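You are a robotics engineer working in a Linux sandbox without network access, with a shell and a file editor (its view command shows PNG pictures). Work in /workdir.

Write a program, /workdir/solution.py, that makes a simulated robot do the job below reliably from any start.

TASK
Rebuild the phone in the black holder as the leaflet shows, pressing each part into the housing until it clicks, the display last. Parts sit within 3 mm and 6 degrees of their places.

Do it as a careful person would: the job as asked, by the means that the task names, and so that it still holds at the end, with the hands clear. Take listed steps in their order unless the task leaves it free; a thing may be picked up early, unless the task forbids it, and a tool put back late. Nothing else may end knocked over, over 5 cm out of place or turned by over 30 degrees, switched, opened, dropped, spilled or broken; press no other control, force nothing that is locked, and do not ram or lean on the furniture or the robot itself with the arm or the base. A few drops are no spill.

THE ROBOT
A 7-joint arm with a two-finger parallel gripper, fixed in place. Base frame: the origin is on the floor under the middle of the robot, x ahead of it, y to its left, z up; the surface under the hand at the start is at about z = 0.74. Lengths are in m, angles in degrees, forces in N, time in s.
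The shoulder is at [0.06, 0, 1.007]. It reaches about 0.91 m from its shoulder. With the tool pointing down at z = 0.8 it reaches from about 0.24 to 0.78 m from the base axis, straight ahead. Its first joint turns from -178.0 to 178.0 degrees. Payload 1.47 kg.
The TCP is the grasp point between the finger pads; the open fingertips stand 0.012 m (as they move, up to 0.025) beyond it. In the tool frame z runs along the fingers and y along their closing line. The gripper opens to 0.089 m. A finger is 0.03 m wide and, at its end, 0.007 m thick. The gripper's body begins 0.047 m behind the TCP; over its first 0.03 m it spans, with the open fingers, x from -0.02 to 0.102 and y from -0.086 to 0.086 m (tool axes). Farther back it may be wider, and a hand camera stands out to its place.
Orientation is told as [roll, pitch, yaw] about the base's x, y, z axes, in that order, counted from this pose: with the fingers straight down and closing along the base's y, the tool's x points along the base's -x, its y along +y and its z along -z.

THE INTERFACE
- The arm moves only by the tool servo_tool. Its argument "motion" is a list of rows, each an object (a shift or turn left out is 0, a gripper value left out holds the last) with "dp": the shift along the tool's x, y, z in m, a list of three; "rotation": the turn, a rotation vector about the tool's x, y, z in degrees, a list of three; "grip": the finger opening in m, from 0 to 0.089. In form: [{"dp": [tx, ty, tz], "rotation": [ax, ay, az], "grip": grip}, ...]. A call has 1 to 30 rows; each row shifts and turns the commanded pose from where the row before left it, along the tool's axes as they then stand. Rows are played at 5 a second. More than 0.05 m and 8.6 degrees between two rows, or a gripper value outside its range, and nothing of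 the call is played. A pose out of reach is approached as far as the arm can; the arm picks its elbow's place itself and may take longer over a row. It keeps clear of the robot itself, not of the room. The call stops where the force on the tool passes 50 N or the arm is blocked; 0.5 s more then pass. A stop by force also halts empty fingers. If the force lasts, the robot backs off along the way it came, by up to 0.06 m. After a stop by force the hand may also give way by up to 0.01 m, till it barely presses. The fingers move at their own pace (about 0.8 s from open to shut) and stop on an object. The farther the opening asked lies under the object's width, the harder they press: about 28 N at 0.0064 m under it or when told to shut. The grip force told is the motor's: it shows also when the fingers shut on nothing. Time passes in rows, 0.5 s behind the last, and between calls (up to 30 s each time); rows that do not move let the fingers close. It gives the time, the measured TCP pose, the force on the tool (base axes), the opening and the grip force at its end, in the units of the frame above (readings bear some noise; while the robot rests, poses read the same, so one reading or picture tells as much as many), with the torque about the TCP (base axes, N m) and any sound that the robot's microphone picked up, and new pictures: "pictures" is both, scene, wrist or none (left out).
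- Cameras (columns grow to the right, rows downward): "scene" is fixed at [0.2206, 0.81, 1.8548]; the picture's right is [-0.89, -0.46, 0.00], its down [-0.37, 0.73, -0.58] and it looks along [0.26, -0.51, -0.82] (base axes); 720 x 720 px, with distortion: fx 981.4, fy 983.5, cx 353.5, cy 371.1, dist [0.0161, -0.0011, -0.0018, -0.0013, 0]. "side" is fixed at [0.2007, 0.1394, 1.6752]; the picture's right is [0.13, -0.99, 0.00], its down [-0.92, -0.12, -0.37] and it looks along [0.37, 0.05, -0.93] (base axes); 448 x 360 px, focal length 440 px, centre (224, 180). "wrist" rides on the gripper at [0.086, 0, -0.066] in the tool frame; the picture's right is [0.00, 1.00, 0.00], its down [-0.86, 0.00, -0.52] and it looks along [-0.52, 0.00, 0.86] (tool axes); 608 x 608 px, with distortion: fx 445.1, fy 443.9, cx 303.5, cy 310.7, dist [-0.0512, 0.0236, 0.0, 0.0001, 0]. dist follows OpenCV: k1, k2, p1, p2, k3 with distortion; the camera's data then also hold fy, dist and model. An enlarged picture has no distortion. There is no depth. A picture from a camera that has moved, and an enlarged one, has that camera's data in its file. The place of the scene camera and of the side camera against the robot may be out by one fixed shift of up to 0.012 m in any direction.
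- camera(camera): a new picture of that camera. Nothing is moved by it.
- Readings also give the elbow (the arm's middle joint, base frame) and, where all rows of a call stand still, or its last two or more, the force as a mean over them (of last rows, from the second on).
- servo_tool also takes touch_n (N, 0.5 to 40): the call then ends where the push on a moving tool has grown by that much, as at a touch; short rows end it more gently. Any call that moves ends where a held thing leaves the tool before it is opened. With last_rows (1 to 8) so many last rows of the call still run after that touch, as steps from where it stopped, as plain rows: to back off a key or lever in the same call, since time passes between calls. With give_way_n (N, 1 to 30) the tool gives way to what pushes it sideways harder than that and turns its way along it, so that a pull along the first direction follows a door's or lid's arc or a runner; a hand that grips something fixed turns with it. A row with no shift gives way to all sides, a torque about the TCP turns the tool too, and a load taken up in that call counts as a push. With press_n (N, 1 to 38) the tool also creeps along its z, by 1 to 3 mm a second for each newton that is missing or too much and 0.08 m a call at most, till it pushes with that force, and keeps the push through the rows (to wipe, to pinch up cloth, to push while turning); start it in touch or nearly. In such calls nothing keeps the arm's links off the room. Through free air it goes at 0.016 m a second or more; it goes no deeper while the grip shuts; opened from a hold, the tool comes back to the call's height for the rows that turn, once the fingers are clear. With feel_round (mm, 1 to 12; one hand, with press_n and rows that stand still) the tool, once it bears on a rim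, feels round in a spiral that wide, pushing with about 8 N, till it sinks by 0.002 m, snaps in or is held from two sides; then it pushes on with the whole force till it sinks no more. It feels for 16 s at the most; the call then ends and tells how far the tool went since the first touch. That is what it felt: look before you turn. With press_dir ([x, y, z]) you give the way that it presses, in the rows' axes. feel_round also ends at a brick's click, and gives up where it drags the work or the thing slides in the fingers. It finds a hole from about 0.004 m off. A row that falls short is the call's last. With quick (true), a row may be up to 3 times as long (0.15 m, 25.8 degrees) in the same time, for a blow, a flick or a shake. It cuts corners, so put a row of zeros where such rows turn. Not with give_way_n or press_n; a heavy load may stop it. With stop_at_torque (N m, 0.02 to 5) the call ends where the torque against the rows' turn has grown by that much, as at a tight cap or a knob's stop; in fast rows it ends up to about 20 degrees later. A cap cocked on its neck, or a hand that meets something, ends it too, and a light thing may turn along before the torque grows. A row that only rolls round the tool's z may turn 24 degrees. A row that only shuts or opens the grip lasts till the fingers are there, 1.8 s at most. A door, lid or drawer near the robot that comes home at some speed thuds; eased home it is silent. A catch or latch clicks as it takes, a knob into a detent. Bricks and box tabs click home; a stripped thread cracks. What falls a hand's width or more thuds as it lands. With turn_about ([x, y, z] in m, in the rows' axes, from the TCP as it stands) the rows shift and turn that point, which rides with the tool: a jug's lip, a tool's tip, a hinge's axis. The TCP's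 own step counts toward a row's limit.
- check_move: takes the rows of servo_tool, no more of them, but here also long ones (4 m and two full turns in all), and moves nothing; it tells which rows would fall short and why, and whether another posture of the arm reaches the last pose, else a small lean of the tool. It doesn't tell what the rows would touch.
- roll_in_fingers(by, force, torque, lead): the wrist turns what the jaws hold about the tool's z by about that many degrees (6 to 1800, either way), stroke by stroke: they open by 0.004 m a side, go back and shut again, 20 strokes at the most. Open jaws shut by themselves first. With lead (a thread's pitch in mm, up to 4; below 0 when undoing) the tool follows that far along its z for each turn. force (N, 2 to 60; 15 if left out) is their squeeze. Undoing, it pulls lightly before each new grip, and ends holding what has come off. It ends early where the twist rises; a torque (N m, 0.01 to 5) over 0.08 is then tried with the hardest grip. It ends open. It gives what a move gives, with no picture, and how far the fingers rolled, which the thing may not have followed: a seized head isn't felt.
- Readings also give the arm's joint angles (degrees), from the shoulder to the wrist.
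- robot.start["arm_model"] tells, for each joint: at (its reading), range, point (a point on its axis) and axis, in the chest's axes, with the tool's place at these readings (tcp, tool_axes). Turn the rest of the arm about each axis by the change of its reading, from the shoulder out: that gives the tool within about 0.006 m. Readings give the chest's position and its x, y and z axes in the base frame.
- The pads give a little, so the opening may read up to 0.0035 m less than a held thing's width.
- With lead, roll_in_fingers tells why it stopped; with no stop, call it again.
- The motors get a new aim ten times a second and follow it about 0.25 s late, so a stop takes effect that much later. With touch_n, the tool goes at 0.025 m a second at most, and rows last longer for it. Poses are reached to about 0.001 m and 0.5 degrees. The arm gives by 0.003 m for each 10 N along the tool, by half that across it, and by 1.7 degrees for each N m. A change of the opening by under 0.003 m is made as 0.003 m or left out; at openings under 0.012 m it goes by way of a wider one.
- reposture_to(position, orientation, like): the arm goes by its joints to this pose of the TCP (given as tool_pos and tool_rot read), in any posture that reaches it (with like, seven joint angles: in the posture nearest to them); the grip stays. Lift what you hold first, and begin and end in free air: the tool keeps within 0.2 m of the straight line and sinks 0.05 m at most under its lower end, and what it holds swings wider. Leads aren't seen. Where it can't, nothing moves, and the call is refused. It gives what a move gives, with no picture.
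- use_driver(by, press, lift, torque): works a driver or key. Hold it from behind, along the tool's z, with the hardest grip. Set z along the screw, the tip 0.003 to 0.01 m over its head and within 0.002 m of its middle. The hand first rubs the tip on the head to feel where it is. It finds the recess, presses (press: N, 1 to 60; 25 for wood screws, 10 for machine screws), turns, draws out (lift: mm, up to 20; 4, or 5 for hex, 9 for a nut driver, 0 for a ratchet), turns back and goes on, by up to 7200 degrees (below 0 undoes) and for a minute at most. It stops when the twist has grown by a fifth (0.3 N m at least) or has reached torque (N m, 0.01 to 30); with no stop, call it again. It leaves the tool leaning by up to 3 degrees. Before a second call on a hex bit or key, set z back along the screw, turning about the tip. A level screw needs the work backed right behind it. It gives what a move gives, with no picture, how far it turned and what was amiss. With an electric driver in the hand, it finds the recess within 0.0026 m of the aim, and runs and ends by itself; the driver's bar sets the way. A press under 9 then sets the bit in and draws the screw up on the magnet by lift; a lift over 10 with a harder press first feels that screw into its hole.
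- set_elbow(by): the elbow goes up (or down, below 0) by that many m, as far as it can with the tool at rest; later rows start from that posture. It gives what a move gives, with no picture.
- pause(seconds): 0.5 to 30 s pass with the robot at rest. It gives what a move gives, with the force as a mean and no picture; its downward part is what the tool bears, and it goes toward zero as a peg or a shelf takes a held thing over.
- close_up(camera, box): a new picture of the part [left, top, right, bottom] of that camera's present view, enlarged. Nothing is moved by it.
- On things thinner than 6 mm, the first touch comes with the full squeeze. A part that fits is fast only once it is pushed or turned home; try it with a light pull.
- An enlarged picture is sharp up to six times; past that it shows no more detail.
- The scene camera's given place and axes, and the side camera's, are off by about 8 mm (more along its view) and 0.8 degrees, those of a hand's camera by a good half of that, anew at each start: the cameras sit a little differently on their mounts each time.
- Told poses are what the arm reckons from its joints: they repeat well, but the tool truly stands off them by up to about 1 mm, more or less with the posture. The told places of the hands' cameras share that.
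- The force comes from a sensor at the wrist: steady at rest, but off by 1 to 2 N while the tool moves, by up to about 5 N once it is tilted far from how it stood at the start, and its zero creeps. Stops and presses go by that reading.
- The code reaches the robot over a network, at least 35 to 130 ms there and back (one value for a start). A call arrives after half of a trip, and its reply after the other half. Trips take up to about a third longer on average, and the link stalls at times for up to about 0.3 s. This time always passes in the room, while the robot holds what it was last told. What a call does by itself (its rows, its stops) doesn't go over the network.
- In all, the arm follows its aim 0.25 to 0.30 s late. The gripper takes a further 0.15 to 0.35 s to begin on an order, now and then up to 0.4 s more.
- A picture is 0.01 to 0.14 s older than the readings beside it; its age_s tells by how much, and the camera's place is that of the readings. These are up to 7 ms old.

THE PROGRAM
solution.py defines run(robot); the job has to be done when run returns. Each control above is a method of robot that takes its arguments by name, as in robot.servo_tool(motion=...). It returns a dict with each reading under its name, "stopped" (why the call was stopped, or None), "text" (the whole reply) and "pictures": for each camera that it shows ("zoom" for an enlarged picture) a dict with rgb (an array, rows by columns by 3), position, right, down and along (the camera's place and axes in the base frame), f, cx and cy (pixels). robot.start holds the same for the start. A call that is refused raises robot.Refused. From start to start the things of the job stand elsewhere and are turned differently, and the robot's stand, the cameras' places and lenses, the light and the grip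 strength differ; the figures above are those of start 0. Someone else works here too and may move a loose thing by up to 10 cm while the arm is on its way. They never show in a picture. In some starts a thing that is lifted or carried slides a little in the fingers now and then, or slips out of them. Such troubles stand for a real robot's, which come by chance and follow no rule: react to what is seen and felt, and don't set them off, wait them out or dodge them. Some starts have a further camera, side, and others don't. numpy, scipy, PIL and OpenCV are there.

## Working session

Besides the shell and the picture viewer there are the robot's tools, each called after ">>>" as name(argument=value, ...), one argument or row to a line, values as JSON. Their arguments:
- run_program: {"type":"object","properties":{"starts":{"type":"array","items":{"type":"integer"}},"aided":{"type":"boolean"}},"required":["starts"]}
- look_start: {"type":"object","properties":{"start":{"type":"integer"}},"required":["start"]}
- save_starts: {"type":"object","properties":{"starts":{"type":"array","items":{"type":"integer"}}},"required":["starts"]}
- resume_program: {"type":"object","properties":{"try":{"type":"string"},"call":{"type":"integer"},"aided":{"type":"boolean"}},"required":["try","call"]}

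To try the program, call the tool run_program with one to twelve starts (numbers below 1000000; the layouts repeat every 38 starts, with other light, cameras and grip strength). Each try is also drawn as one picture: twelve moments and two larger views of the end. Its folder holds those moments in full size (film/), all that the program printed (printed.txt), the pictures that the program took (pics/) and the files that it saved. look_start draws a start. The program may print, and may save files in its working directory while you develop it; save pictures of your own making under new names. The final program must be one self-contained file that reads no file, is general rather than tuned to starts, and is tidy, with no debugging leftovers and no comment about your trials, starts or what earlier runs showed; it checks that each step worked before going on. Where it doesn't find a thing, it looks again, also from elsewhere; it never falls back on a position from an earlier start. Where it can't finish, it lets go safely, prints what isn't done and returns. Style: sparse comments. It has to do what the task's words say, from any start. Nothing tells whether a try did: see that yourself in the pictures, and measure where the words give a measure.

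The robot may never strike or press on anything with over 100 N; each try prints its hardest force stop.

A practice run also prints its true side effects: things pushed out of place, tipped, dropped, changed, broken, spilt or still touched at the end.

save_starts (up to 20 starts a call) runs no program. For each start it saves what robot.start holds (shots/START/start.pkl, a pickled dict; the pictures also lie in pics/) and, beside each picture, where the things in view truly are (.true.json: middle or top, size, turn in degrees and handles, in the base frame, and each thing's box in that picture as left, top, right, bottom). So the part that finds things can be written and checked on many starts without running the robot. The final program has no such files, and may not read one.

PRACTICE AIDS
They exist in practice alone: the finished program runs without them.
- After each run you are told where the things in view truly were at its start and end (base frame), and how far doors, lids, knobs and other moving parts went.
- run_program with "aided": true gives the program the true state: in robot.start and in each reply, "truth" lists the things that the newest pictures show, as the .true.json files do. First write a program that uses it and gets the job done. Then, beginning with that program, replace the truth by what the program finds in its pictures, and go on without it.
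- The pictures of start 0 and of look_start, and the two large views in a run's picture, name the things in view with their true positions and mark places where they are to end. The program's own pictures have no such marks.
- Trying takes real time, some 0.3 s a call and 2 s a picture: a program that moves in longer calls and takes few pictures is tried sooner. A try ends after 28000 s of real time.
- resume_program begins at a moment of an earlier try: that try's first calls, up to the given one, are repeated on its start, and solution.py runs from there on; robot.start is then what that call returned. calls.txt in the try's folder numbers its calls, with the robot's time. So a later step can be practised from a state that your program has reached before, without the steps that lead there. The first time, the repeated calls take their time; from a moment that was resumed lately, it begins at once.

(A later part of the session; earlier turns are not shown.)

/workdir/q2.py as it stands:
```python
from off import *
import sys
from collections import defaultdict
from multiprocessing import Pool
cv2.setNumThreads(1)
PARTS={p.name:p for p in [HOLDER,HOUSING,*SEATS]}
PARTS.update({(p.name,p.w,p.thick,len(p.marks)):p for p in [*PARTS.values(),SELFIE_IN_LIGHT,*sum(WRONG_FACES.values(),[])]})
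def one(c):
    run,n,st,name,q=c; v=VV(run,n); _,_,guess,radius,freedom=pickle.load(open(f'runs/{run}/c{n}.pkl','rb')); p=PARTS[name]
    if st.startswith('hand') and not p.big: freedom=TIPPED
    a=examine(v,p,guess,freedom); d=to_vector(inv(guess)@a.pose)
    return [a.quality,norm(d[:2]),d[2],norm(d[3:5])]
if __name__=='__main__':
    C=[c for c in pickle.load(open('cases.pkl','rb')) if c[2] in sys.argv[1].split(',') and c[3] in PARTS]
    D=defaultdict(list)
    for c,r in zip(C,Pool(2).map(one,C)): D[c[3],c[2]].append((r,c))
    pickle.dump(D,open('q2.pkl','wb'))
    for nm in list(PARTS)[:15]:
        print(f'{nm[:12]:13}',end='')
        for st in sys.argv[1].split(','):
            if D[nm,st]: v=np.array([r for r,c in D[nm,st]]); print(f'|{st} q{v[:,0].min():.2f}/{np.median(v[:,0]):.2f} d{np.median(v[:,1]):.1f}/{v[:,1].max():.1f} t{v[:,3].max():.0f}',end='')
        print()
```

```bash
cd /workdir && cat src/f_job.py
```

```text
# ---------------------------------------------------------------- grasps

# facing: where the hand camera points, in the part's frame; offset: along that way; pitch: the lean about the
# closing line; roll: the share of the part's sideways tilt that the hand follows; slack: the spare opening.
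Style = namedtuple("Style", "facing offset pitch roll slack")
Grasp = namedtuple("Grasp", "style tool width opening slant depth")

# How far the fingertips pass a part's top. A flimsy one is held near the tips, since it falls the last of its way.
DEPTH, FLIMSY_DEPTH = 4.3, 3.3
STEEP = 60  # the greatest pitch
PROUD = 1.3  # how far a part stands out before it clicks
# These are pressed with the fingertips along the phone, the others across it, clear of the holder's posts.
LENGTHWISE = (HOUSING, BOARD, BATTERY, SHIELD, DISPLAY)
# These would click in even when askew.
POCKETLESS = (LINK, SHIELD, BRACKET, COVER)


def grasp_at(part, pose, style):
    length, width = part.extent(style.facing)
    depth = FLIMSY_DEPTH if part.flimsy else DEPTH
    frame = pose @ turn(z=style.facing)
    ahead, side = frame[:3, 0], frame[:3, 1]
    slope = np.degrees(np.arcsin(side[2]))
    axes = turn(z=heading(side) - 90) @ turn(x=180 + style.roll * slope) @ turn(y=style.pitch)
    slant = np.arcsin(axes[:3, 2] @ ahead)
    # A slanted pad bears near its lower corner only.
    lead = np.sign(slant) * min(FINGER, 1 / max(np.tan(abs(slant)), 0.01)) - 1.5 * np.sin(slant)
    corner = apply(inv(axes) @ frame, lattice([style.offset - lead], [-width / 2, width / 2], [part.thick - depth]))
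    sides = apply(inv(axes) @ frame, lattice([style.offset], [-width / 2, width / 2], [0, part.thick]))[:, 1]
    width = np.ptp(sides)
    middle = corner[:, 0].mean() + FINGER * np.sign(slant)
    tool = axes @ shift(middle, sides.mean(), corner[:, 2].max() - tip_length(width))
    depth -= max(abs(style.offset - lead) - length / 2, 0) * np.tan(abs(slant))
    return Grasp(style, tool, width, min(width + style.slack, 88.8), slant, depth)


def bite(grasp, short):
    """How much of the pads meets the part if the fingers stop this much short; slanted pads reach lower."""
    return grasp.depth - max(short, 0) - 1.9 * np.cos(grasp.slant) ** 2


def least_bite(part):
    return -2.0 if part.thin else -0.5


def seating(bench, part, hold, width, sink):
    """The cost and the turn of the easiest way to lay a part that is held so into its place."""
    options = []
    for yaw in range(0, 360, part.period or 90):
        tool = bench.seat(part) @ turn(z=yaw) @ hold
        along = abs(tool[:3, 1] @ bench.holder[:3, 0]) > 0.7
        fall = max(sink(fingertips(tool, width, 4)), 0)
        cost = strain(tool) + 3 * bench.overhang(tool, width + 25) + 2 * fall
        options.append((cost + 3 * (along != (part in LENGTHWISE)) + 2 * (yaw > 0), yaw))
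    return min(options)


def parking_cost(part):
    return 80 if part.thin else 30


def pitch_cost(bench, part, pitch):
    """The link is safest between upright fingers, but only their corners reach it once it lies in the phone."""
    if part is LINK and bench.at_seat(part, 8):
        return 0.3 * abs(pitch - 36)
    return 0.3 * abs(pitch) + 8 * (part is LINK and pitch != 0)


def plan_grasp(bench, part, failed, direct):
    """The best way to take the part; direct asks for one that needs no new grip to fit it or to turn it over."""
    pose, options = bench.places[part], []
    for facing in (0, 90, 180, 270):
        length, width = part.extent(facing)
        end = max(length / 2 - (2.5 if part is LINK else 4), 0) * (part.period > 0)
        offsets = np.linspace(-27, 27, 7) if length > 70 else {-end, 0, end}
        rolls = (1, 0.5, 0) if tilt_of(pose) > 4 else [1]
        for style in itertools.product([facing] * (width < 84), offsets, range(-42, STEEP + 1, 6), rolls, (10, 5)):
            style = Style(*style)
            cost = (0.15 if length > 70 else 1) * abs(style.offset + end * part.overturned)
            cost += pitch_cost(bench, part, style.pitch)
            cost += 6 * (1 - style.roll) + 3 * (style.slack < 10) + 4 * (width > 70)
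            cost += sum(40 / (1 + abs(style.offset - f.offset) / 10 + abs(style.pitch - f.pitch) / 30)
                        for f in failed if f.facing == facing)
            options.append((cost, style))
    sink, sink_at_seat = bench.relief(pose, part), bench.relief(bench.seat(part), part)
    best = np.inf, None
    for cost, style in sorted(options):
        if cost >= best[0]:
            break
        grasp = grasp_at(part, pose, style)
        body = apply(grasp.tool, BODY)[:, 2].min()
        cost += strain(grasp.tool) + 0.15 * bench.overhang(grasp.tool, grasp.opening)
        cost += 5 * max(bench.table + 26 - body, 0)
        eye = apply(inv(pose) @ grasp.tool, bench.camera[:3, 3])
        cost += 100 * max(0.5 - eye[2] / norm(eye), 0)
        if cost < best[0]:
            short = max(sink(fingertips(grasp.tool, grasp.width, grasp.opening - grasp.width)), 0)
            purchase = bite(grasp, short)
            cost += 6 * short + 25 * max((1.3 if part.flimsy else 1.5) - purchase, 0)
            # Upright fingers slide off what they barely reach.
            cost += 100 * (purchase < least_bite(part)) + 100 * (purchase < 0.7 and abs(grasp.slant) < np.radians(10))
            if part.overturned:
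                cost += 2 * parking_cost(part) * (style.pitch < STEEP or part.big and grasp.width < 70)
            elif direct and cost < best[0]:
                straight = seating(bench, part, inv(pose) @ shift(z=short) @ grasp.tool, grasp.width, sink_at_seat)[0]
                cost += min(straight if style.roll == 1 else np.inf, parking_cost(part))
            best = min(best, (cost, style))
    log("plan", part, best, to_vector(pose))  #DEV
    return grasp_at(part, pose, best[1])


def plan_shove(bench, part, chance):
    """The pose of the shut fingers and the stroke that push a hemmed-in part to where it can be gripped."""
    pose, options = bench.places[part], []
    sink = bench.relief(pose, part, 220)
    underside = apply(pose, lattice(np.linspace(-0.45, 0.45, 9) * part.w, np.linspace(-0.48, 0.48, 15) * part.h, [0]))
    ways = [(90, -27), (90, 0), (90, 27)] if part.big else [(0, 0), (90, 0)]
    fallen = lying(*pose[:2, 3], underside[:, 2].min(), yaw_of(pose))
    grasps = [grasp_at(part, at, Style(facing, offset, 0, 1, 10)) for at in (pose, fallen) for facing, offset in ways]
    grips = [fingertips(grasp.tool, grasp.width, 14) for grasp in grasps]
    for facing, yaw, side in itertools.product(range(0, 360, 90), range(0, 360, 90), (0, -0.15, 0.15)):
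        length, width = part.extent(facing)
        frame = level(pose @ turn(z=facing) @ shift(-length / 2, side * width, part.thick))
        tool = frame @ lying(-10 if yaw % 180 else -18, 0, tip_length(0) - 4, yaw) @ turn(x=180)
        short = max(sink(fingertips(tool, 0, 3)) + 1, 0)
        tool = shift(z=short) @ tool
        first = 3 * short + 30 * max(short - 2.5, 0) + 40 * abs(side)
        first += strain(tool) + bench.overhang(tool, 0) + chance.uniform(0, 8)
        swept = np.r_[underside + [0, 0, max(sink(underside), 0)], fingertips(tool, 0)]
        for slant in (0, -12, 12):
            blocked = 0
            for distance in range(10, 131, 10):
                stroke = distance * (frame @ turn(z=slant))[:3, 0]
                blocked = max(blocked, sink(swept + stroke) - 1)
                drop = [0, 0, min(sink(underside + stroke), 0)]
                cramp = max(min(sink(tips + stroke + drop) for tips in grips), 0)
                cost = first + 15 * blocked + 12 * min(cramp, 6) + 0.15 * distance + 0.4 * abs(slant)
                options.append((cost + bench.remoteness(pose[:3, 3] + stroke), tool, stroke))
    log("shove", part, to_vector(pose), [(o[0], to_vector(inv(level(pose)) @ o[1])[:3], o[2] @ pose[:3, :3]) for o in sorted(options, key=lambda o: o[0])[:1]])  #DEV
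    return min(options, key=lambda option: option[0])[1:]


# ---------------------------------------------------------------- the job

class Job:
    def __init__(self, robot):
        self.robot = robot
        self.hand = Hand(robot)
        self.bench = Bench(robot, self.hand)
        self.held = self.width = self.hold = None
        self.failed, self.misses, self.clicks, self.misplaced = [], 0, 0, None
        self.doubtful = []

    # ------------------------------------------------------------ taking and carrying

    def held_pose(self):
        return self.hand.pose @ inv(self.hold)

    def mark_let_go(self):
        part, pose = self.held, level(self.held_pose())
        self.bench.places[part] = lying(*pose[:2, 3], self.bench.floor(part, pose), yaw_of(pose))
        self.held = self.misplaced = None

    def check_hold(self):
        hand, part = self.hand, self.held
        if min(hand.opening, hand.squeeze) < 1:
            self.mark_let_go()
            if not self.bench.at_seat(part, 3):
                self.bench.lose(part)
            raise Trouble(f"the {part} slipped out")
        if hand.opening < self.width - 2.5:
            raise Trouble(f"the {part} turned in the fingers")

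    def has_clicked(self, part):
        return part in SEATS and self.hand.clicks > self.clicks

    def carry(self, goal):
        try:
            self.bench.go(goal, load=self.held.corners(inv(self.hold)))
        finally:
            self.check_hold()

    def release(self, slack):
        self.mark_let_go()
        self.hand.grip(self.width + slack)
        self.hand.come_free()

    def find_height(self, part, pose, style):
        """Corrects the height of a part that lies flat: by touch if it is small and free, else by what it lies on.
        Returns None if it isn't felt."""
        hand, bench = self.hand, self.bench
        floor = bench.floor(part, pose)
        if part in POCKETLESS and bench.at_seat(part, 4):
            floor = max(floor, bench.seat(part)[2, 3] + PROUD)
        elif not part.big:
            top = max(pose[2, 3], floor) + part.thick
            tool = grasp_at(part, pose, style).tool
            tool = shift(z=top - lowest(tool, 0)) @ tool
            tips = fingertips(tool, 0, 2)
            if (bench.ground(tips, part) - floor <= tips[:, 2] - tips[:, 2].min() + part.thick / 2).all():
                hover = max(8, bench.table + PEDESTAL_HEIGHT + 9 - top)
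                hand.grip(0)
                hand.settle(shift(z=hover) @ tool, 2, 2)
                touched = hand.feel_down(hover + 8)
                felt = hand.tip - part.thick
                log("touch", felt - pose[2, 3], felt - floor)  #DEV
                hand.rise(hover - 2)
                if not touched or felt < bench.floor(part, pose, min) - 3:
                    return None
                if felt < pose[2, 3] + 4.5:
                    return bench.lens.at_height(level(pose), felt)
        return bench.lens.at_height(level(pose), floor) if -6 < pose[2, 3] - floor < 3 else pose

    def shove(self, part):
        hand, bench = self.hand, self.bench
        tool, stroke = plan_shove(bench, part, hand.chance)
        way = stroke / norm(stroke)
        self.failed, self.misses = [], 0
        bench.go(shift(z=10) @ tool, grip=0)
        if hand.feel_down(10 + 2 * part.thin) and not part.thin:
            hand.rise(1)
        hand.move(shift(*way * min(norm(stroke) + 6, 48)) @ hand.aim, 4, touch_n=6)
        log("shoved", hand.pose[:3, 3] - tool[:3, 3], stroke, hand.stopped)  #DEV
        bench.places[part] = shift(*hand.pose[:2, 3] - tool[:2, 3]) @ bench.places[part]
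        hand.move(shift(*-4 * way) @ shift(z=4) @ hand.aim)

    def approach(self, part, direct):
        """Stands over the part, checks that it is still there, and returns the grasp to use."""
        hand, bench = self.hand, self.bench
        grasp = plan_grasp(bench, part, self.failed, direct)
        self.failed.append(grasp.style)
        bench.go(shift(z=29) @ grasp.tool, grip=grasp.opening + 20)
        pose = bench.sight(part, bench.places[part], 15, least=0.5)
        if pose is not None and tilt_of(pose) < (1.5 if part.big else 5):
            pose = self.find_height(part, pose, grasp.style)
        if pose is None or not bench.could_lie(part, pose):
            bench.lose(part)
            raise Trouble(f"the {part} is not where it was seen")
        bench.places[part] = pose
        grasp = plan_grasp(bench, part, self.failed[:-1], direct)
        self.failed[-1] = grasp.style
        short = bench.relief(pose, part)(fingertips(grasp.tool, grasp.width, 4))
        if bite(grasp, short) < least_bite(part) + (0.5 if part.flimsy else 1.5) * self.misses:
            self.shove(part)
            raise Trouble(f"the {part} had to be pushed into the open")
        if gap(hand.aim, grasp.tool)[1] > 8 or norm(hand.aim[:2, 3] - grasp.tool[:2, 3]) > 10:
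            bench.go(shift(z=25) @ grasp.tool, grip=grasp.opening)
        return grasp

    def pick(self, part, direct=True):
        """Lifts the part. Returns the pitch of the grasp and whether the part sits squarely in the fingers."""
        hand, bench = self.hand, self.bench
        grasp = self.approach(part, direct)
        pose = bench.places[part]
        flat = not part.big and tilt_of(pose) < 5
        hand.settle(shift(*10.5 * pose[:3, 2]) @ grasp.tool, grip=grasp.opening)
        hand.grip(grasp.opening)
        seen = bench.sight(part, pose, 4, LEVEL if flat else FREE)
        if seen is None or gap(seen, pose)[0] > 7:
            raise Trouble(f"the {part} is no longer where it was")
        pose = bench.places[part] = seen
        grasp = grasp_at(part, pose, grasp.style)
        hand.settle(shift(*7.5 * pose[:3, 2]) @ grasp.tool, 0.7, 2)
        self.misses += 1
        arrived = hand.move(grasp.tool, 1, touch_n=2.5) and hand.settle(grasp.tool, 0.6, 0.4 if part.flimsy else 0.6)
        purchase = bite(grasp, hand.pose[2, 3] - grasp.tool[2, 3])
        log("depth", grasp.depth - hand.pose[2, 3] + grasp.tool[2, 3], purchase, hand.force)  #DEV
        if purchase < -1:
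            raise Trouble(f"something is in the fingers' way at the {part}")
        if purchase < 1.5 and not arrived:
            hand.play([shift(z=-1) @ hand.aim] * 2)
        # Fingers that shut in one go knock the part askew.
        hand.grip(grasp.width + 1.2)
        hand.grip(grasp.width - (2 if part.flimsy and purchase < 0.7 else 3))
        if part.big and purchase > 1.5:
            hand.grip(grasp.width - 6.2)
        self.held, self.width, self.hold = part, grasp.width, inv(pose) @ hand.pose
        if self.has_clicked(part):
            raise Trouble(f"the {part} clicked in as it was gripped")
        hand.rise(15, 6)
        raised = tilt_of(pose) < 5 and pose[2, 3] > bench.floor(part, pose) + 4
        if raised and not (part.overturned or part is BATTERY or bench.at_seat(part, 30)):
            bench.pedestals.append(Block(level(pose), part.w - 3, part.h - 3))
        self.check_hold()
        self.failed, self.misses = self.failed[:-1], 0
        del bench.places[part]
        self.look_in_hand()
        return grasp.style.pitch, flat or part.big and grasp.style.roll == 1

    def look_in_hand(self):
        part, guess = self.held, self.held_pose()
        if part.big:
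            pose = self.bench.sight(part, guess, 8, FREE, 0.55)
        else:
            pose = self.bench.sight(part, guess, 4, TIPPED, 0.6 if part.thin else 0.45 if part.marks else 0.7)
        if pose is not None:
            if not part.big and gap(guess, pose)[1] < 25:
                # A small part rights itself as it is set down.
                pose = shift(*(pose - guess)[:3] @ [0, 0, part.thick / 2, 1]) @ guess
            self.hold = inv(pose) @ self.hand.pose

    def lay_aside(self, attitude):
        """Sets the held part on a clear patch of table, tilted by attitude, if possible turned as in the phone."""
        hand, bench, part = self.hand, self.bench, self.held
        hold = attitude @ self.hold
        hold = shift(z=-min(part.corners(attitude)[:, 2].min(), lowest(hold, self.width))) @ hold
        spot = bench.clear_patch(max(part.radius + 5, 55))
        goals = {yaw: lying(*spot, yaw_of(bench.holder) + yaw) @ hold for yaw in range(-180, 180, 15)}

        def cost(yaw):
            body = apply(goals[yaw], BODY)
            return strain(goals[yaw]) + (yaw / 60) ** 2 + 5 * max((bench.ground(body) + 8 - body[:, 2]).max(), 0)

        self.carry(shift(z=22) @ goals[min(goals, key=cost)])
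        touched = hand.feel_down(28, 3)
        self.check_hold()
        if not touched:
            raise Trouble(f"there was nothing to lay the {part} on")
        pose = self.held_pose()
        self.release(6)
        return pose

    def park(self):
        # The fingers are to be level, even if the part is not square in them.
        closing = self.hold[:3, 1]
        self.lay_aside(turn(*np.degrees(np.cross(closing, closing * [1, 1, 0]))))

    def turn_over(self):
        """Gives the held part a quarter turn, sets it down, and tips it on if it then stands on an edge."""
        hand, bench, part = self.hand, self.bench, self.held
        corners = part.corners(self.lay_aside(turn(*-90 * self.hold[:3, 1])))
        bench.lose(part)
        height = np.ptp(corners[:, 2])
        if height > 8:
            frame = lying(*corners.mean(0)[:2], bench.table + height - 2.5 + tip_length(0), heading(hand.pose[:3, 0]))
            tool = min((frame @ lying(-18, 0, 0, yaw) @ turn(x=180) for yaw in (-90, 90)), key=strain)
            bench.go(tool, grip=0)
            hand.move(shift(*(10 + 0.8 * height) * frame[:3, 0]) @ tool, 3, touch_n=4)
            hand.rise(10)

    # ------------------------------------------------------------ fitting

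    def watch_phone(self):
        """Finds the phone anew, or the holder while that is empty."""
        bench = self.bench
        model, guess = (HOLDER, bench.holder) if bench.phone is None else (assembly(bench.fitted), bench.phone)
        view = bench.look(model.corners(guess, 5))
        view.hide(self.held.corners(self.held_pose(), 1))
        fit = max((fit_pose(view, model, guess, RAISED, reach) for reach in (1.2, 3)), key=lambda f: f.agreement)
        log("phone", to_vector(inv(guess) @ fit.pose), fit.agreement, fit.visible)  #DEV
        if fit.agreement > 0.5 and bench.phone is None:
            bench.holder = fit.pose
        elif fit.agreement > 0.5 and fit.pose[2, 3] < bench.holder[2, 3] + PLATE_HEIGHT + 2.5:
            bench.phone = fit.pose

    def lies_in_holder(self, pose):
        off = inv(self.bench.holder @ shift(z=PLATE_HEIGHT)) @ pose
        return max(norm(off[:2, 3]), abs(yaw_of(off)), HOUSING.corners(off)[:, 2].max() - HOUSING.thick) < 2.5

    def check_phone(self):
        """Looks whether the phone has been pulled out of the holder, and if so has it laid in again."""
        bench = self.bench
        bench.aim_camera(bench.phone[:3, 3], 230, np.clip(twist_of(self.hand.pose), -95, 95), 0)
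        pose = bench.sight(HOUSING, bench.phone, 15, least=0.6)
        if pose is not None and self.lies_in_holder(pose):
            bench.phone = level(pose)
        elif pose is not None:
            bench.phone, bench.places[HOUSING], self.misplaced = None, pose, HOUSING
            raise Trouble("the phone has left its place in the holder")

    def lay_in(self):
        hand, bench, part = self.hand, self.bench, self.held
        posts = bench.holder[2, 3] + POST_HEIGHT
        hover = max(8.5 if part is HOUSING else 6, posts + 2 - lowest(bench.seat(part) @ self.hold, self.width))
        self.carry(shift(z=hover + 2) @ bench.seat(part) @ self.hold)
        if part is not DISPLAY:
            self.watch_phone()
        for attempt in range(6):
            self.look_in_hand()
            off = to_vector(inv(bench.seat(part)) @ self.held_pose())
            log("over", off)  #DEV
            if attempt and norm(off[:2]) + np.radians(abs(off[5])) * part.radius < 0.55:
                break
            hand.settle(shift(z=hover) @ bench.seat(part) @ self.hold, 0.35)
            self.check_hold()
        # Fingers that open down between two edges would pull the phone up with them.
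        room = -bench.relief(bench.seat(part), part)(fingertips(hand.pose, self.width, 5))
        hand.feel_down(hover + 3 if part.big or part.thin else min(hover + 3, room))
        self.check_hold()
        log("put", to_vector(inv(bench.seat(part)) @ self.held_pose()))  #DEV
        self.release(4)

    def stand_over(self, part, opening):
        """Brings the fingertips over the part's place, clear of the posts. Returns the pose where they meet it."""
        hand, bench = self.hand, self.bench
        facing = 90 if part in LENGTHWISE else 180 * (abs(yaw_of(inv(bench.phone) @ hand.pose)) > 90)
        inward = 3.7 if part in (LINK, COVER) else 0
        tool = bench.seat(part) @ lying(-inward, 0, part.thick + tip_length(opening), facing) @ turn(x=180)
        if gap(hand.aim, tool)[1] > 10:
            bench.go(shift(z=20) @ tool, grip=opening)
        hand.settle(shift(z=9) @ tool, 0.5 if opening else 1, grip=opening)
        hand.grip(opening)
        return tool

    def square_up(self, part):
        """Straightens a part that lies askew in its place by closing the fingers on it."""
        hand, width = self.hand, part.w if part in LENGTHWISE else part.h
        self.stand_over(part, width + 9)
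        hand.feel_down(12)
        hand.grip(width - 1.5)
        log("squared", hand.tip - self.bench.phone[2, 3], hand.opening, hand.squeeze)  #DEV
        hand.grip(width + 4)
        hand.come_free()

    def make_fast(self, part, squarings=2):
        """Checks that a part lies in its place and presses it home. Returns whether that worked."""
        bench = self.bench
        seat = bench.seat(part) @ shift(z=0 if part is HOUSING else PROUD)
        pose = bench.sight(part, seat, 8, FREE if part.big else LEVEL, 0.5 if part.marks else 0.8)
        if pose is None:
            # A dark module may be in its pocket all the same.
            return not (part.big or part.thin) and self.press(part)
        bench.places[part] = pose
        off = inv(seat) @ bench.lens.at_height(pose, seat[2, 3])
        askew = abs(wrap(yaw_of(off), part.period)) if part.period else 0
        if part is HOUSING:
            return self.lies_in_holder(pose)
        sticks_out = (abs(part.corners(off)[:, :2]).max(0) - [part.w / 2, part.h / 2]).max()
        # The link lies too low between its neighbours to be squared up.
        loose = part in POCKETLESS and part is not LINK and not self.has_clicked(part)
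        if loose and squarings and askew > 3 and sticks_out < 4:
            self.square_up(part)
            return self.make_fast(part, squarings - 1)
        limit = 4 if part.big else 12
        straight = askew < (5.2 if part in POCKETLESS else limit) and tilt_of(off) < limit
        return straight and norm(off[:2, 3]) < 2.5 and self.press(part)

    def press(self, part):
        """Presses on the part's place with shut fingers. Returns whether the part has clicked."""
        hand, tool = self.hand, self.stand_over(part, 0)
        if hand.feel_down(12) and hand.pose[2, 3] < tool[2, 3] + PROUD + 2:
            log("felt", hand.pose[2, 3] - tool[2, 3])  #DEV
            hand.push(42 if part is DISPLAY else 27, lambda: self.has_clicked(part))
        hand.settle(shift(z=18) @ tool, 2, 2)
        return self.has_clicked(part)

    def fetch(self, part):
        """Brings the part to its place. Returns False if it had to be set down or turned over on the way."""
        bench = self.bench
        face = bench.locate(part)
        if face is not part:
            if self.pick(face)[0] == STEEP and (self.width > 70 or not face.big):
                self.turn_over()
            else:
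                self.park()
            return False
        if self.misplaced is part or not bench.at_seat(part, 8):
            square = self.pick(part)[1]
            cost, yaw = seating(bench, part, self.hold, self.width, bench.relief(bench.seat(part), part))
            if not square or cost > parking_cost(part):
                self.park()
                return False
            self.hold = turn(z=yaw) @ self.hold
            self.lay_in()
        return True

    def install(self, part):
        """One attempt at a part. Returns whether it is in."""
        bench = self.bench
        if part is not HOUSING and bench.phone is None and not self.install(HOUSING):
            return False
        if not (self.has_clicked(part) or self.fetch(part)):
            return False
        if not self.make_fast(part):
            if not self.has_clicked(part):
                self.misplaced = part
                if part not in (HOUSING, DISPLAY):
                    self.check_phone()
                raise Trouble(f"the {part} did not go in")
            self.doubtful.append(part)
        pose = bench.places.pop(part, None)
        if part is HOUSING:
            bench.phone = level(pose)
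        else:
            bench.fitted.append(part)
        return True

    def secure_phone(self):
        if self.bench.phone is None:
            return self.install(HOUSING)
        self.check_phone()
        return True

    def clear_battery(self):
        """Takes the battery aside if it lies on or next to the holder or another part."""
        bench = self.bench
        battery = bench.locate(BATTERY)
        others = [block_of(HOLDER, bench.holder), *bench.unnamed]
        others += [block_of(part, pose) for part, pose in bench.places.items() if part is not battery]
        points = grid_on(bench.places[battery], battery.w, battery.h, 0.25)
        if len(bench.places) <= len(SEATS) or min(beyond(block, points).min() for block in others) < 22:
            self.pick(battery, direct=False)
            self.park()
        return True

    # ------------------------------------------------------------ the whole

    def let_go(self):
        if self.held:
            self.hand.feel_down(80, 3)
            self.release(6)
        else:
            self.hand.come_free()
        self.hand.grip(self.hand.opening + 15)

    def persist(self, step, *args):
        self.failed, self.misses, self.clicks, self.misplaced = [], 0, self.hand.clicks, None
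        self.bench.hint, self.bench.tried = None, []
        patience = 20
        while patience > 0:
            patience -= 1
            try:
                if step(*args):
                    return
            except (Trouble, self.robot.Refused) as trouble:
                print(f"Trying again: {trouble}.")
                log("TROUBLE", trouble)  #DEV
                if "nowhere" in str(trouble) and patience < 15: raise  #DEV
                patience -= 5 * isinstance(trouble, Lost)
                self.let_go()
        raise Trouble("a step kept failing")

    def rebuild(self):
        self.bench.survey()
        checkpoint(self, "survey")  #DEV
        self.persist(self.clear_battery)
        for part in [HOUSING, *SEATS]:
            checkpoint(self, part.name)  #DEV
            if part is DISPLAY:
                self.persist(self.secure_phone)
            self.persist(self.install, part)

    def withdraw(self):
        self.let_go()
        self.hand.move(shift(z=100) @ self.bench.drawn_back(self.hand.aim, self.hand.opening), touch_n=8)


def run(robot):
    job = Job(robot)
    for step in (job.rebuild, job.withdraw):
        try:
            step()
        except (Trouble, robot.Refused) as trouble:
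            print(f"Stopped: {trouble}.")
    left = [HOUSING] * (job.bench.phone is None) + [part for part in SEATS if part not in job.bench.fitted]
    for part in left:
        print(f"The {part} is not fitted.")
    for part in job.doubtful:
        print(f"The {part} clicked in, but was not seen to sit straight.")
    if not left and not job.doubtful:
        print("The phone is rebuilt.")
```

```bash
cd /workdir && cat q14.py && cat devlog.py && cat inject.py && cat build.py
```

```text
from q2 import *
import glob
def bench(run,sec):
    S=ST(run,sec.replace(' ','_')); b=Bench.__new__(Bench); A={p.name:p for p in [HOUSING,*SEATS]}
    b.__dict__.update(S); b.trays=[Block(*t) for t in S['trays']]; b.pedestals={} if 'pedestals.values' in open('src/e_bench.py').read() else []; b.unnamed=[]
    b.places={A[k]:v for k,v in S['places'].items() if k!=sec}; b.fitted=[A[k] for k in S['fitted']]; return b
J=[]
for f in sorted(glob.glob('runs/050_*/log.txt')):
    run=f.split('/')[1]
    for l in open(f):
        if '=====' in l: sec=l.split('===== ')[1].strip()
        if 'sight overturned' in l: J.append((run,sec,int(re.search(r' p(\d+)',l)[1])))
def one(c):
    run,sec,n=c; _,nm,guess,radius,freedom=pickle.load(open(f'runs/{run}/c{n}.pkl','rb')); p=PARTS[nm]
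    if radius!=5 or p.big: return None
    v=VV(run,n); b=bench(run,sec)
    guess=v.at_height(level(guess),b.floor(p,guess))
    found=[examine(v,p,guess,freedom)]
    if found[0].quality<.87: found+=[examine(v,p,h.pose,freedom) for h in candidates(v,p,guess,radius,2)]
    s=max(found,key=lambda f:f.quality); b.is_known(v,p,s.pose)
    im=(255*(v.rgb/255)**.75).astype(np.uint8); u=v.project(s.pose[:3,3]+[0,0,p.thick]); r=int(v.scale_at(s.pose[:3,3])*(p.radius+7)*2)
    cv2.polylines(im,[v.project(p.corners(s.pose)[[1,3,7,5]]).astype(np.int32)],True,(255,0,255),1+r//150)
    im=cv2.resize(cv2.getRectSubPix(im,(r,r),(float(u[0]),float(u[1]))),(100,100),interpolation=cv2.INTER_AREA)
    cv2.putText(im,f'{s.quality:.2f} {b.framed:.2f}',(2,11),0,.42,(255,255,0),1); cv2.putText(im,f'{p.name[11:15]} {fit_pose(v,p,s.pose).agreement:.2f}',(2,96),0,.42,(255,255,0),1)
    return s.quality,b.framed,im,(run,sec,nm,tuple((s.pose[:2,3]/6).round()))
if __name__=='__main__':
    R=[r for r in Pool(2).map(one,J) if r]; print(len(R),np.histogram([r[0] for r in R],[0,.5,.6,.7,.8,.85,.9,.95,2])[0])
    U={r[3]:r for r in sorted(R,key=lambda r:r[0]) if r[0]>.8}; print(len(U))
    montage([r[2] for r in sorted(U.values(),key=lambda r:(r[1]>0.3)*r[1]*100-r[0])],15,'m.png')

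# ---- development only
import pickle, base64, zlib, traceback, os
np.set_printoptions(precision=2, suppress=True, linewidth=250, legacy='1.25')
_LOG = open('log.txt', 'w', buffering=1); _CALLS = open('moves.txt', 'w', buffering=1)
_S = dict(t=0, n=0, pic=0, truth={})
def _r(a):
    if isinstance(a, (float, np.floating)): return round(float(a), 2)
    if isinstance(a, (list, tuple)): return [_r(x) for x in a]
    if isinstance(a, np.ndarray): return _r(a.tolist())
    if isinstance(a, dict): return {k: _r(v) for k, v in a.items()}
    return a
def log(*a): print(f"[{_S['t']:.0f} c{_S['n']} p{_S['pic']}]", *map(_r, a), file=_LOG)
def log_reply(h, r):
    _S['t'] = r['time_s']
    print(f"[{_S['t']} c{_S['n']}]", h.pose[:3, 3], 'tip', round(h.tip, 2), 'tw', round(twist_of(h.pose)), 'F', h.force, 'g', round(h.opening, 1), r['finger_force'], np.round(h.joints).astype(int), r.get('heard', ''), (r['stopped'] or '')[:70], file=_CALLS)
def log_view(v, r):
    _S['pic'] += 1
    d = {k: x for k, x in v.__dict__.items() if k not in ('rgb', 'blurred', 'clear')}
    d['jpg'] = cv2.imencode('.jpg', np.uint8(v.rgb), [cv2.IMWRITE_JPEG_QUALITY, 97, cv2.IMWRITE_JPEG_SAMPLING_FACTOR, cv2.IMWRITE_JPEG_SAMPLING_FACTOR_444])[1]; d['mask'] = cv2.imencode('.png', v.clear)[1]
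    d['truth'] = r.get('truth')
    pickle.dump(d, open(f"v{_S['pic']}.pkl", 'wb'))
def log_case(*a):
    if not os.path.exists(f"c{_S['pic']}.pkl"): pickle.dump(a, open(f"c{_S['pic']}.pkl", 'wb'))
class _Counting:
    def __init__(s, robot): s._r = robot; s.start = robot.start; s.Refused = robot.Refused
    def __getattr__(s, name):
        f = getattr(s._r, name)
        def call(**k):
            _S['n'] += 1
            return f(**k)
        return call
class _Stop(Exception): pass
_ALL = {p.name: p for p in [HOUSING, *SEATS]}
def checkpoint(job, name):
    b = job.bench
    st = {k: v for k, v in b.__dict__.items() if k not in ('robot', 'hand', 'lens', 'overview', 'unknown', 'places', 'fitted', 'trays', 'pedestals', 'unnamed')}
    st.update(trays=[tuple(t) for t in b.trays], blocks=[tuple(t) for t in b.pedestals], unnamed=[tuple(t) for t in b.unnamed], places={p.name: v for p, v in b.places.items() if p.name in _ALL}, fitted=[p.name for p in b.fitted],
              lens={k: getattr(b.lens, k) for k in ('f', 'centre', 'dist')}, aim=job.hand.aim, n=_S['n'], name=name,
              overview=dict({k: getattr(b.overview, k) for k in ('f', 'centre', 'dist', 'pose')}, jpg=cv2.imencode('.jpg', np.uint8(b.overview.rgb))[1]))
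    pickle.dump(st, open('state_' + name.replace(' ', '_') + '.pkl', 'wb'))
    log('=====', name)
    if name == STOP_AT: raise _Stop()
def _restore(robot):
    st = pickle.loads(zlib.decompress(base64.b64decode(STATE)))
    def view(d):
        v = View.__new__(View); v.__dict__.update(d); v.blurred = {}
        v.rgb = np.float32(cv2.imdecode(d['jpg'], 1)) if 'jpg' in d else np.zeros((608, 608, 3), np.float32); v.clear = np.ones((608, 608), np.uint8); return v
    robot.start['pictures'] = {'wrist': dict(rgb=np.zeros((608, 608, 3)), position=[0, 0, 0], right=[1, 0, 0], down=[0, 1, 0], along=[0, 0, 1], f=1, cx=0, cy=0)}
    job = Job(robot); _S['n'] = st.pop('n'); job.hand.aim = st.pop('aim'); name = st.pop('name')
    st.update(trays=[Block(*t) for t in st['trays']], pedestals=[Block(*t) for t in st.pop('blocks')], unnamed=[Block(*t) for t in st.get('unnamed', [])], places={_ALL[k]: v for k, v in st['places'].items()}, fitted=[_ALL[k] for k in st['fitted']], lens=view(st['lens']), overview=view(st['overview']))
    job.bench.__dict__.update(st); job.bench.chart()
    return job, name
_run = run
def run(robot):
    robot = _Counting(robot)
    try:
        if not STATE: return _run(robot)
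        job, name = _restore(robot)
        if 'experiment' in globals(): return experiment(job)
        if name == 'survey': job.persist(job.clear_battery); name = 'housing'
        names = list(_ALL)
        for n in names[names.index(name):]:
            checkpoint(job, n)
            if n == 'display': job.persist(job.secure_phone)
            job.persist(job.install, _ALL[n])
    except _Stop: pass
    except Exception:
        log('CRASH', traceback.format_exc()); print('CRASH',traceback.format_exc()[-150:])

# development only: drops each part once on its way to the phone
_rng = np.random.default_rng(); _done = set(); _lay, _persist = Job.lay_in, Job.persist
def _lay_in(self):
    h, b, part = self.hand, self.bench, self.held
    if part not in _done:
        _done.add(part); up = lambda p: shift(z=b.table + 28 - lowest(p, h.opening)) @ p
        h.move(up(h.aim)); way = h.line(up(b.seat(part) @ self.hold), 25); f = _rng.uniform(0.05, 1.05)
        a, c = to_polar(h.aim), to_polar(way[-1]); h.move(from_polar(*a + (c - a) * min(f, 1)), 25)
        h.grip(self.width + 8); h.move(from_polar(*a + (c - a) * min(f + _rng.uniform(0, .3), 1)), 25); h.grip(self.width - 5)
        log('INJECT', f); self.check_hold()
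    _lay(self)
def _pers(self, step, *args):
    try: _persist(self, step, *args)
    except Trouble as t:
        log('FAILED', t); _print('FAILED', args); self.let_go()
        if args[0] is HOUSING: raise
Job.lay_in, Job.persist = _lay_in, _pers
_print = print
def print(*a, **k):
    if k or 'CRASH' in str(a): _print(*a, **k)
"""build.py final | build.py [stop=NAME] [state=RUN:NAME] [exp=FILE]"""
import sys,glob,base64,zlib,pickle,re
src=''.join(open(f).read() for f in sorted(glob.glob('src/*.py')))
if sys.argv[1:]==['final']:
    out=''.join(l for l in src.splitlines(True) if '#DEV' not in l)
else:
    o=dict(a.split('=') for a in sys.argv[1:]); st=''
    if 'state' in o:
        r,n=o['state'].split(':'); raw=open(f'runs/{r}/state_{n}.pkl','rb').read(); st=base64.b64encode(zlib.compress(raw)).decode(); print('resume call',pickle.loads(raw)['n'])
    out=src+open('devlog.py').read()+f"STOP_AT={o.get('stop','').replace('_',' ')!r}\nSTATE={st!r}\n"+(open(o['exp']).read() if 'exp' in o else '')
compile(out,'solution.py','exec'); open('solution.py','w').write(out)
```

```bash
cd /workdir && sed -i "s/    b.__dict__.update(S);/    S.pop('blocks'); b.__dict__.update(S);/" q14.py && time timeout 550 python q14.py
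```

```text
1098 [292 126 225 176  47  51  34 147]
123
real	0m43.305s
user	1m17.491s
sys	0m3.405s
```

```bash
cd /workdir && cat src/b_parts.py && sed -n 150,269p src/c_view.py
```

```text
# ---------------------------------------------------------------- the parts

COLOURS = {
    "black": (30, 30, 32), "grey": (95, 95, 105), "silver": (160, 160, 162), "gold": (190, 150, 35),
    "orange": (175, 85, 15), "green": (15, 85, 40), "navy": (25, 55, 135), "red": (190, 35, 30),
    "lens": (35, 45, 95),
}
# Hue, its spread and the least saturation.
HUES = {"gold": (48, 12, 0.5), "orange": (27, 11, 0.5), "green": (145, 20, 0.55), "navy": (230, 11, 0.45),
        "red": (2, 12, 0.5), "blue": (203, 11, 0.36), "lens": (230, 14, 0.36)}

# A rounded rectangle on a part's top at height z; a pocket also has the height of its rim.
Mark = namedtuple("Mark", "colour x y w h r z rim", defaults=(None,))


def outline(x, y, w, h, r, step):
    """Points and outward normals along a rounded rectangle."""
    points, normals = [], []
    for k in range(4):
        n = np.array([np.cos(k * np.pi / 2), np.sin(k * np.pi / 2)]).round()
        t = np.array([-n[1], n[0]])
        out, half = abs(n) @ [w / 2, h / 2], abs(t) @ [w / 2, h / 2] - r
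        count = int(round(2 * half / step))
        for s in (np.arange(count) + 0.5) / max(count, 1) * 2 - 1:
            points.append(n * out + t * half * s)
            normals.append(n)
        count = int(round(r * np.pi / 2 / step))
        for a in (np.arange(count) + 0.5) / max(count, 1) * np.pi / 2:
            normals.append(n * np.cos(a) + t * np.sin(a))
            points.append(n * (out - r) + t * half + r * normals[-1])
    return np.array(points) + [x, y], np.array(normals)


def outside_by(points, x, y, w, h, r):
    """Signed distance of points from a rounded rectangle."""
    q = abs(points[..., :2] - [x, y]) - [w / 2 - r, h / 2 - r]
    return norm(np.maximum(q, 0)) + np.minimum(q.max(-1), 0) - r


class Part:
    """A part's look. Its frame lies in the middle of its underside, y toward the phone's camera end."""

    def __init__(self, name, size, colour, marks, period=360, use_outline=False, overturned=False):
        self.name, self.colour, self.period, self.overturned = name, colour, period, overturned
        self.w, self.h, self.thick, self.r = size
        self.marks = [Mark(*m) for m in marks]
        self.radius = np.hypot(self.w, self.h) / 2
        self.big, self.thin = self.h > 60, self.thick < 3
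        self.flimsy, self.blank = self.thin and not self.big, overturned and not self.big
        rows = []
        for i, m in enumerate(self.marks):
            points, normals = outline(*m[1:6], min((m.w + m.h) / 14, 2.0))
            under = [u.colour for u in self.marks[:i] if outside_by(np.array(m[1:3]), *u[1:6]) < 0]
            contrast = np.subtract(COLOURS[(under or [colour])[-1]], COLOURS[m.colour])
            contrast = contrast / norm(contrast) if norm(contrast) > 80 else np.zeros(3)
            rows += [[*p, *n, m.rim or m.z, m.z, *contrast, i] for p, n in zip(points, normals)]
        if use_outline:
            points, normals = outline(0, 0, self.w, self.h, self.r, min((self.w + self.h) / 30, 3.0))
            top = self.thick - (0.4 if self.big else 0.12)
            # The edge that shows best on an underside is the inner one of its bevel.
            bevel, foot = (min(0.6, self.thick / 4), top) if self.blank else (0, 0.4)
            rows += [[*p, *n, foot, top, 0, 0, 0, -1] for p, n in zip(points - bevel * normals, normals)]
        # x, y, normal, height seen from outside and from inside, colour step going out (if sure), mark number
        self.edges = np.array(rows)

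    def __repr__(self):
        return self.name

    def extent(self, facing):
        """The size along and across a direction."""
        return (self.h, self.w) if facing % 180 else (self.w, self.h)

    def corners(self, pose, margin=0.0):
        x, y = self.w / 2 + margin, self.h / 2 + margin
        return apply(pose, lattice([-x, x], [-y, y], [0, self.thick]))


HOLDER = Part("holder", (103.3, 175.2, 14.4, 5.8), "black", [
    ("gold", 0, 80, 66.2, 12.2, 0.6, 14),
    *[("silver", x, y, 7.2, 7.2, 3.6, 15.1) for x in (-44, 44) for y in (-80, 80)],
    *[("black", x, y, 2.4, 2.4, 1.2, 16) for x in (-44, 44) for y in (-80, 80)]], use_outline=True)
HOUSING = Part("housing", (60, 128, 5.2, 6), "black", [
    ("silver", 0, 0, 60, 128, 6.1, 5.2), ("black", 0, 0, 56.6, 124.6, 4.4, 5.2),
    ("silver", -11.3, 2.5, 32.66, 82.66, 0.6, 1.2, 3.1), ("silver", 17.7, 2.5, 19.66, 82.66, 0.6, 1.2, 3.1),
    ("silver", -20.5, 55, 10.66, 10.66, 0.6, 1.2, 3.1), ("silver", -1, 55, 20.66, 10.66, 0.6, 1.2, 3.1),
    ("silver", 19.5, 53.5, 14.66, 14.66, 0.6, 1.2, 3.1), ("silver", -21, -51.5, 11.6, 11.6, 5.8, 1.2, 3.1),
    ("silver", -4, -51.5, 16.66, 18.66, 0.6, 1.2, 3.1), ("silver", 17, -51.5, 20.66, 18.66, 0.6, 1.2, 3.1),
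    ("black", 19.5, 53.5, 8.9, 8.9, 4.45, 1.2)])
BOARD = Part("main board", (19, 82, 2.4, 1), "green", [
    ("silver", 0, -33, 13, 11, 0.4, 2.6), ("black", 0, -14, 11, 7, 0.3, 2.5), ("black", 0, -3, 11, 11, 0.3, 2.5),
    ("black", 0, 11.5, 9, 6, 0.3, 2.5), ("black", 0, 28, 12, 5, 0.3, 2.45), ("gold", 0, 28, 10, 1.5, 0.3, 2.45),
    ("gold", 0, 19.75, 5, 4, 1.4, 4.2), ("gold", 0, 36.25, 5, 4, 1.4, 4.2)], use_outline=True)
BATTERY = Part("battery", (32, 82, 4.6, 1.5), "black", [
    ("gold", 0, -36, 30, 8, 0.4, 4.65), ("silver", 0, 5, 13.1, 21.1, 0.4, 4.65)], use_outline=True)
SELFIE = Part("selfie camera", (10, 10, 4.6, 1), "black", [], 90, use_outline=True)
EARPIECE = Part("earpiece", (20, 10, 4.6, 1.5), "grey", [("black", 0, 0, 14, 3.5, 1.7, 4.7)], 180)
CAMERA = Part("main camera", (14, 14, 4.8, 1.5), "silver", [
    ("orange", 0, 0, 11, 11, 0.3, 4.9), ("black", 0, 0, 5, 5, 0.3, 4.9)], 90)
MOTOR = Part("vibration motor", (11, 11, 4.2, 5.5), "gold", [("black", 0, 0, 7.3, 7.3, 3.65, 4.3)], 0)
CHARGER = Part("charging module", (16, 18, 4.2, 1), "navy", [
    ("gold", 0, 5.5, 10, 2, 0.3, 4.3), ("silver", 0, -5.2, 8.4, 7.6, 0.8, 4.3)])
SPEAKER = Part("loudspeaker", (20, 18, 4.6, 1.8), "black", [("silver", 0, 0, 13, 11, 1.8, 4.7)], 180)
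LINK = Part("display link", (15, 9, 2, 0.8), "orange", [("gold", 0, 0, 11, 5, 0.3, 2.1)], 180)
SHIELD = Part("shield can", (16, 26, 2.6, 1), "silver", [
    ("black", x, y, 1.2, 1.2, 0.6, 2.7) for x in (-4, 4) for y in (-9, -3, 3, 9)], 180)
BRACKET = Part("motor bracket", (32, 12, 0.8, 1.6), "silver", [
    ("silver", 0, 0, 13.4, 5.05, 0.2, 0.85),
    *[("black", x, 0, 2.2, 2.2, 1.1, 0.9) for x in (-13.5, 13.5)]], 180, use_outline=True)
COVER = Part("link cover", (17, 23, 0.8, 1.6), "silver", [
    ("silver", 0, 0, 7.15, 9.7, 0.2, 0.85),
    *[("black", 0, y, 2.2, 2.2, 1.1, 0.9) for y in (-9, 9)]], 180, use_outline=True)
DISPLAY = Part("display", (60, 128.4, 4.6, 7), "black", [
    ("black", 0, 0.15, 54, 104, 0.4, 4.65), ("red", 24.55, 57.85, 8.05, 9.15, 0.4, 4.7),
    ("silver", 0, 56.4, 12, 1.8, 0.9, 4.7)], use_outline=True)
# The lens shows its colour only while the fingers don't shade it.
SELFIE_IN_LIGHT = Part(SELFIE.name, (10, 10, 4.6, 1), "black", [
    ("lens", 0, 0, 3.8, 3.8, 1.9, 4.9)], 90, use_outline=True)

# The leaflet's order, with each part's place in the housing.
SEATS = {
    BOARD: (17.7, 2.5, 1.2), BATTERY: (-11.3, 2.5, 1.2),
    SELFIE: (-20.5, 55, 1.2), EARPIECE: (-1, 55, 1.2), CAMERA: (19.5, 53.5, 1.2),
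    MOTOR: (-21, -51.5, 1.2), CHARGER: (-4, -51.5, 1.2), SPEAKER: (17, -51.5, 1.2),
    LINK: (17.7, 30.5, 3.6), SHIELD: (17.7, -5.5, 3.6),
    BRACKET: (-11, -51.5, 5.4), COVER: (17.7, 30.5, 5.6),
    DISPLAY: (0, 0, 5.2),
}


def wrong_faces(part):
    """The plain looks of a narrow part that lies upside down or stands on an edge."""
    sizes = [(part.w, part.h, part.thick, part.r)] * (part.w < 40)
    sizes += [(a, part.thick, b, 0.4) for a, b in {(part.w, part.h), (part.h, part.w)} if not (part.thin or part.big)]
    return [Part(f"overturned {part}", size, part.colour, [], 180 * (size[3] < size[0] / 2),
                 use_outline=True, overturned=True) for size in sizes]


WRONG_FACES = {part: wrong_faces(part) for part in [HOUSING, *SEATS]}


def assembly(parts):
    """The look of the housing with these parts in it."""
    whole = copy.copy(HOUSING)
    for part in parts:
        x, y, z = SEATS[part]
        bare = outside_by(whole.edges, x, y, part.w, part.h, part.r) > 1.2
        marks = part.edges[part.edges[:, 9] >= 0] + [x, y, 0, 0, z, z, 0, 0, 0, 0]
        whole.edges = np.r_[whole.edges[bare], marks]
        face = Mark(part.colour, 0, 0, part.w, part.h, part.r, part.thick)
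        whole.marks = whole.marks + [m._replace(x=m.x + x, y=m.y + y, z=m.z + z) for m in [face, *part.marks]]
    return whole


            "silver": plain * ramp(val, 60, 85),
            "grey": plain * ramp(val, 35, 55) * ramp(val, 220, 170)}
    glare = ramp(val, 180, 255)
    for name, (centre, spread, least) in HUES.items():
        like[name] = (ramp(abs(wrap(hue - centre)) - 9 * glare ** 2, spread + 6, spread)
                      * ramp(sat * (1 + 0.6 * glare), least - 0.14, least) * ramp(val, 25, 45))
    slope = np.hypot(*map(norm, np.gradient(cv2.GaussianBlur(rgb, (0, 0), 0.3 * scale), 1 / scale, axis=(0, 1))))
    like["smooth"] = np.float32(ramp(slope / (val + 25), 0.16, 0.08))
    like["edgeless"] = cv2.erode(like["smooth"], np.ones((2, 2), np.uint8))
    return like


def probes(part, scale):
    """Points on the part for each look that it should have there."""
    points = grid_on(np.eye(4), part.w, part.h, 2 * scale)[..., :2].reshape(-1, 2)
    inside = -outside_by(points, 0, 0, part.w, part.h, part.r)
    areas = {part.colour: inside * scale > 0.7, "smooth": (inside > 1.6) & part.overturned}
    for mark in part.marks:
        distance = outside_by(points, *mark[1:6]) * scale
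        areas = {colour: area & (distance > 0.7) for colour, area in areas.items()}
        if min(mark.w, mark.h) * scale > 4.5:
            areas[mark.colour] = areas.get(mark.colour, False) | (distance < -0.7)
    chance = np.random.default_rng(0)
    return {colour: chance.permutation(points[area])[:60 if colour == part.colour else 30]
            for colour, area in areas.items() if area.sum() > 12}


Sighting = namedtuple("Sighting", "quality pose")


def search(view, part, guess, radius, yaws, scale, count=1, apart=0.6):
    """The poses near the guess that best show the part's colours; apart is how much its outline counts."""
    size = 2 * (radius + part.radius) + 12 / scale
    rgb, clear, points = from_above(view, guess @ shift(z=part.thick), size, size, scale)
    like = {colour: np.where(clear, image, np.float32(0.25)) for colour, image in likeness(rgb, scale).items()}
    areas = probes(part, min(scale, view.scale_at(guess[:3, 3])))
    rim = outline(0, 0, part.w, part.h, part.r, (part.w + part.h) / 16)[0]
    places = apply(inv(guess), points)[..., :2].reshape(-1, 2)
    window = np.ones((int(2 * part.radius * scale),) * 2, np.uint8)
    hopeful = np.min([cv2.dilate(like[colour], window) for colour in areas], 0).ravel() > 0.5
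    index = np.union1d(np.flatnonzero(hopeful & (abs(places).max(1) <= radius)), [len(places) // 2])

    def share(colour, offsets, yaw):
        steps = (offsets @ turn(z=yaw)[:2, :2].T * scale).round().astype(int) @ [1, -len(clear)]
        return sum(like[colour].take(index + step) for step in steps) / len(steps)

    def score(yaw):
        colours = np.prod([share(*area, yaw) + 0.01 for area in areas.items()], 0) ** (1 / len(areas))
        return (1 - apart * share("edgeless", rim, yaw)) * colours

    scores = np.array([score(yaw) for yaw in yaws])
    best, hits = scores.max(0), []
    for _ in range(count):
        near = norm(places[index] - places[index[best.argmax()]]) < min(part.w, part.h) / 2
        rows, columns = np.nonzero(scores[:, near] >= best.max() - 0.01)
        yaw = yaws[scores[:, best.argmax()].argmax()]
        yaw += np.median(np.clip(wrap(np.take(yaws, rows) - yaw, part.period or 360), -10, 10))
        hits.append(Sighting(best.max(), guess @ lying(*places[index[near]][columns].mean(0), 0, yaw)))
        best[near] = 0
    return hits


def candidates(view, part, guess, radius, count):
    step = 5 if part.big else 10
    yaws = np.arange(0, max(part.period, 1), step) - part.period // (2 * step) * step
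    scale = np.clip(36 / part.radius, 0.6, 2)
    return [hit for hit in search(view, part, guess, radius, yaws, scale, count) if hit.quality > 0.25]


def fit_leaning(view, part, guess, rise):
    """Fits a part that may lean, and lie higher or lower than guessed by about rise, from many first poses."""
    chance, best = np.random.default_rng(0), Fit(guess, 0, 0)
    spread = np.array([1, 1, 0, min(18, 600 / part.h), min(18, 600 / part.w), 2])
    freedom = (*FREE[:2], rise, *FREE[3:])
    for k in range(40 if part.big else 10):
        start = (best.pose if k % 2 else guess) @ from_vector(chance.normal(0, spread / (1 + k % 2)))
        start = view.at_height(start, start[2, 3] + chance.normal(0, rise / (1 + k % 2)))
        fit = fit_pose(view, part, fit_pose(view, part, start, freedom, 3 if part.big else 2).pose, freedom)
        best = max(best, fit, key=support)
        if best.agreement > 0.9 or k > 9 and not 0.3 < best.agreement < 0.75:
            break
    return best


def distinctness(view, part, pose):
    """How smooth a blank face is, and along how much of its rim its colour ends."""
    rim, normals = outline(0, 0, part.w, part.h, part.r, 1)
    inner = [np.c_[(rim - 1.4 * normals) * share, [part.thick] * len(rim)] for share in (0.2, 0.4, 0.6, 0.8, 1)]
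    outer = [np.c_[rim + normals * offset, [z] * len(rim)] for offset in (0.8, 1.6) for z in (0, part.thick)]
    inner, outer = (view.sample(view.project(apply(pose, rings)), 1)[0] for rings in (inner, outer))
    step = 0.1 * (norm(inner[-1]) + 40)
    return (norm(np.diff(inner, axis=0)) < step).mean() ** 3 * (np.median(norm(outer - inner[-1]), 0) > step).mean()


def examine(view, part, guess, freedom, may_lean=True):
    """Fits the part from a rough pose; the quality tells how well both edges and colours match."""

    def merit(fit):
        change = inv(guess) @ fit.pose
        return support(fit) * (1 - min(0.03 * tilt_of(change) * part.big + 0.02 * norm(change[:2, 3]), 0.15))

    def colouring(at):
        return search(view, part, at, 0, [0], scale, apart=0)[0].quality ** 0.3

    scale = min(64 / part.radius, 4)
    pose = search(view, part, guess, 4, np.arange(-6, 7, 2) if part.period else [0], scale)[0].pose
    if part.blank:
        # Its outline alone tells too little of its height and lean.
        fits = [fit_pose(view, part, start) for start in (pose, guess)]
        pose = max(fits, key=lambda fit: fit.agreement + 2 * distinctness(view, part, fit.pose)).pose
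        return Sighting(distinctness(view, part, pose) * colouring(pose), pose)
    wide = [fit_pose(view, part, pose, first, 4) for first in (RAISED, freedom) if part.big]
    close = [fit_pose(view, part, start, freedom) for start in [pose, guess] + [f.pose for f in wide]]
    fit = max(wide + close, key=merit)
    if may_lean and fit.agreement < 0.75 and (freedom != LEVEL or part.thin):
        other = fit_leaning(view, part, pose, freedom[2])
        if merit(other) > merit(fit) and (part.big or other.agreement > 0.85):
            fit = other
    return Sighting(fit.agreement * min(2 * fit.visible, 1) * colouring(fit.pose), fit.pose)
```

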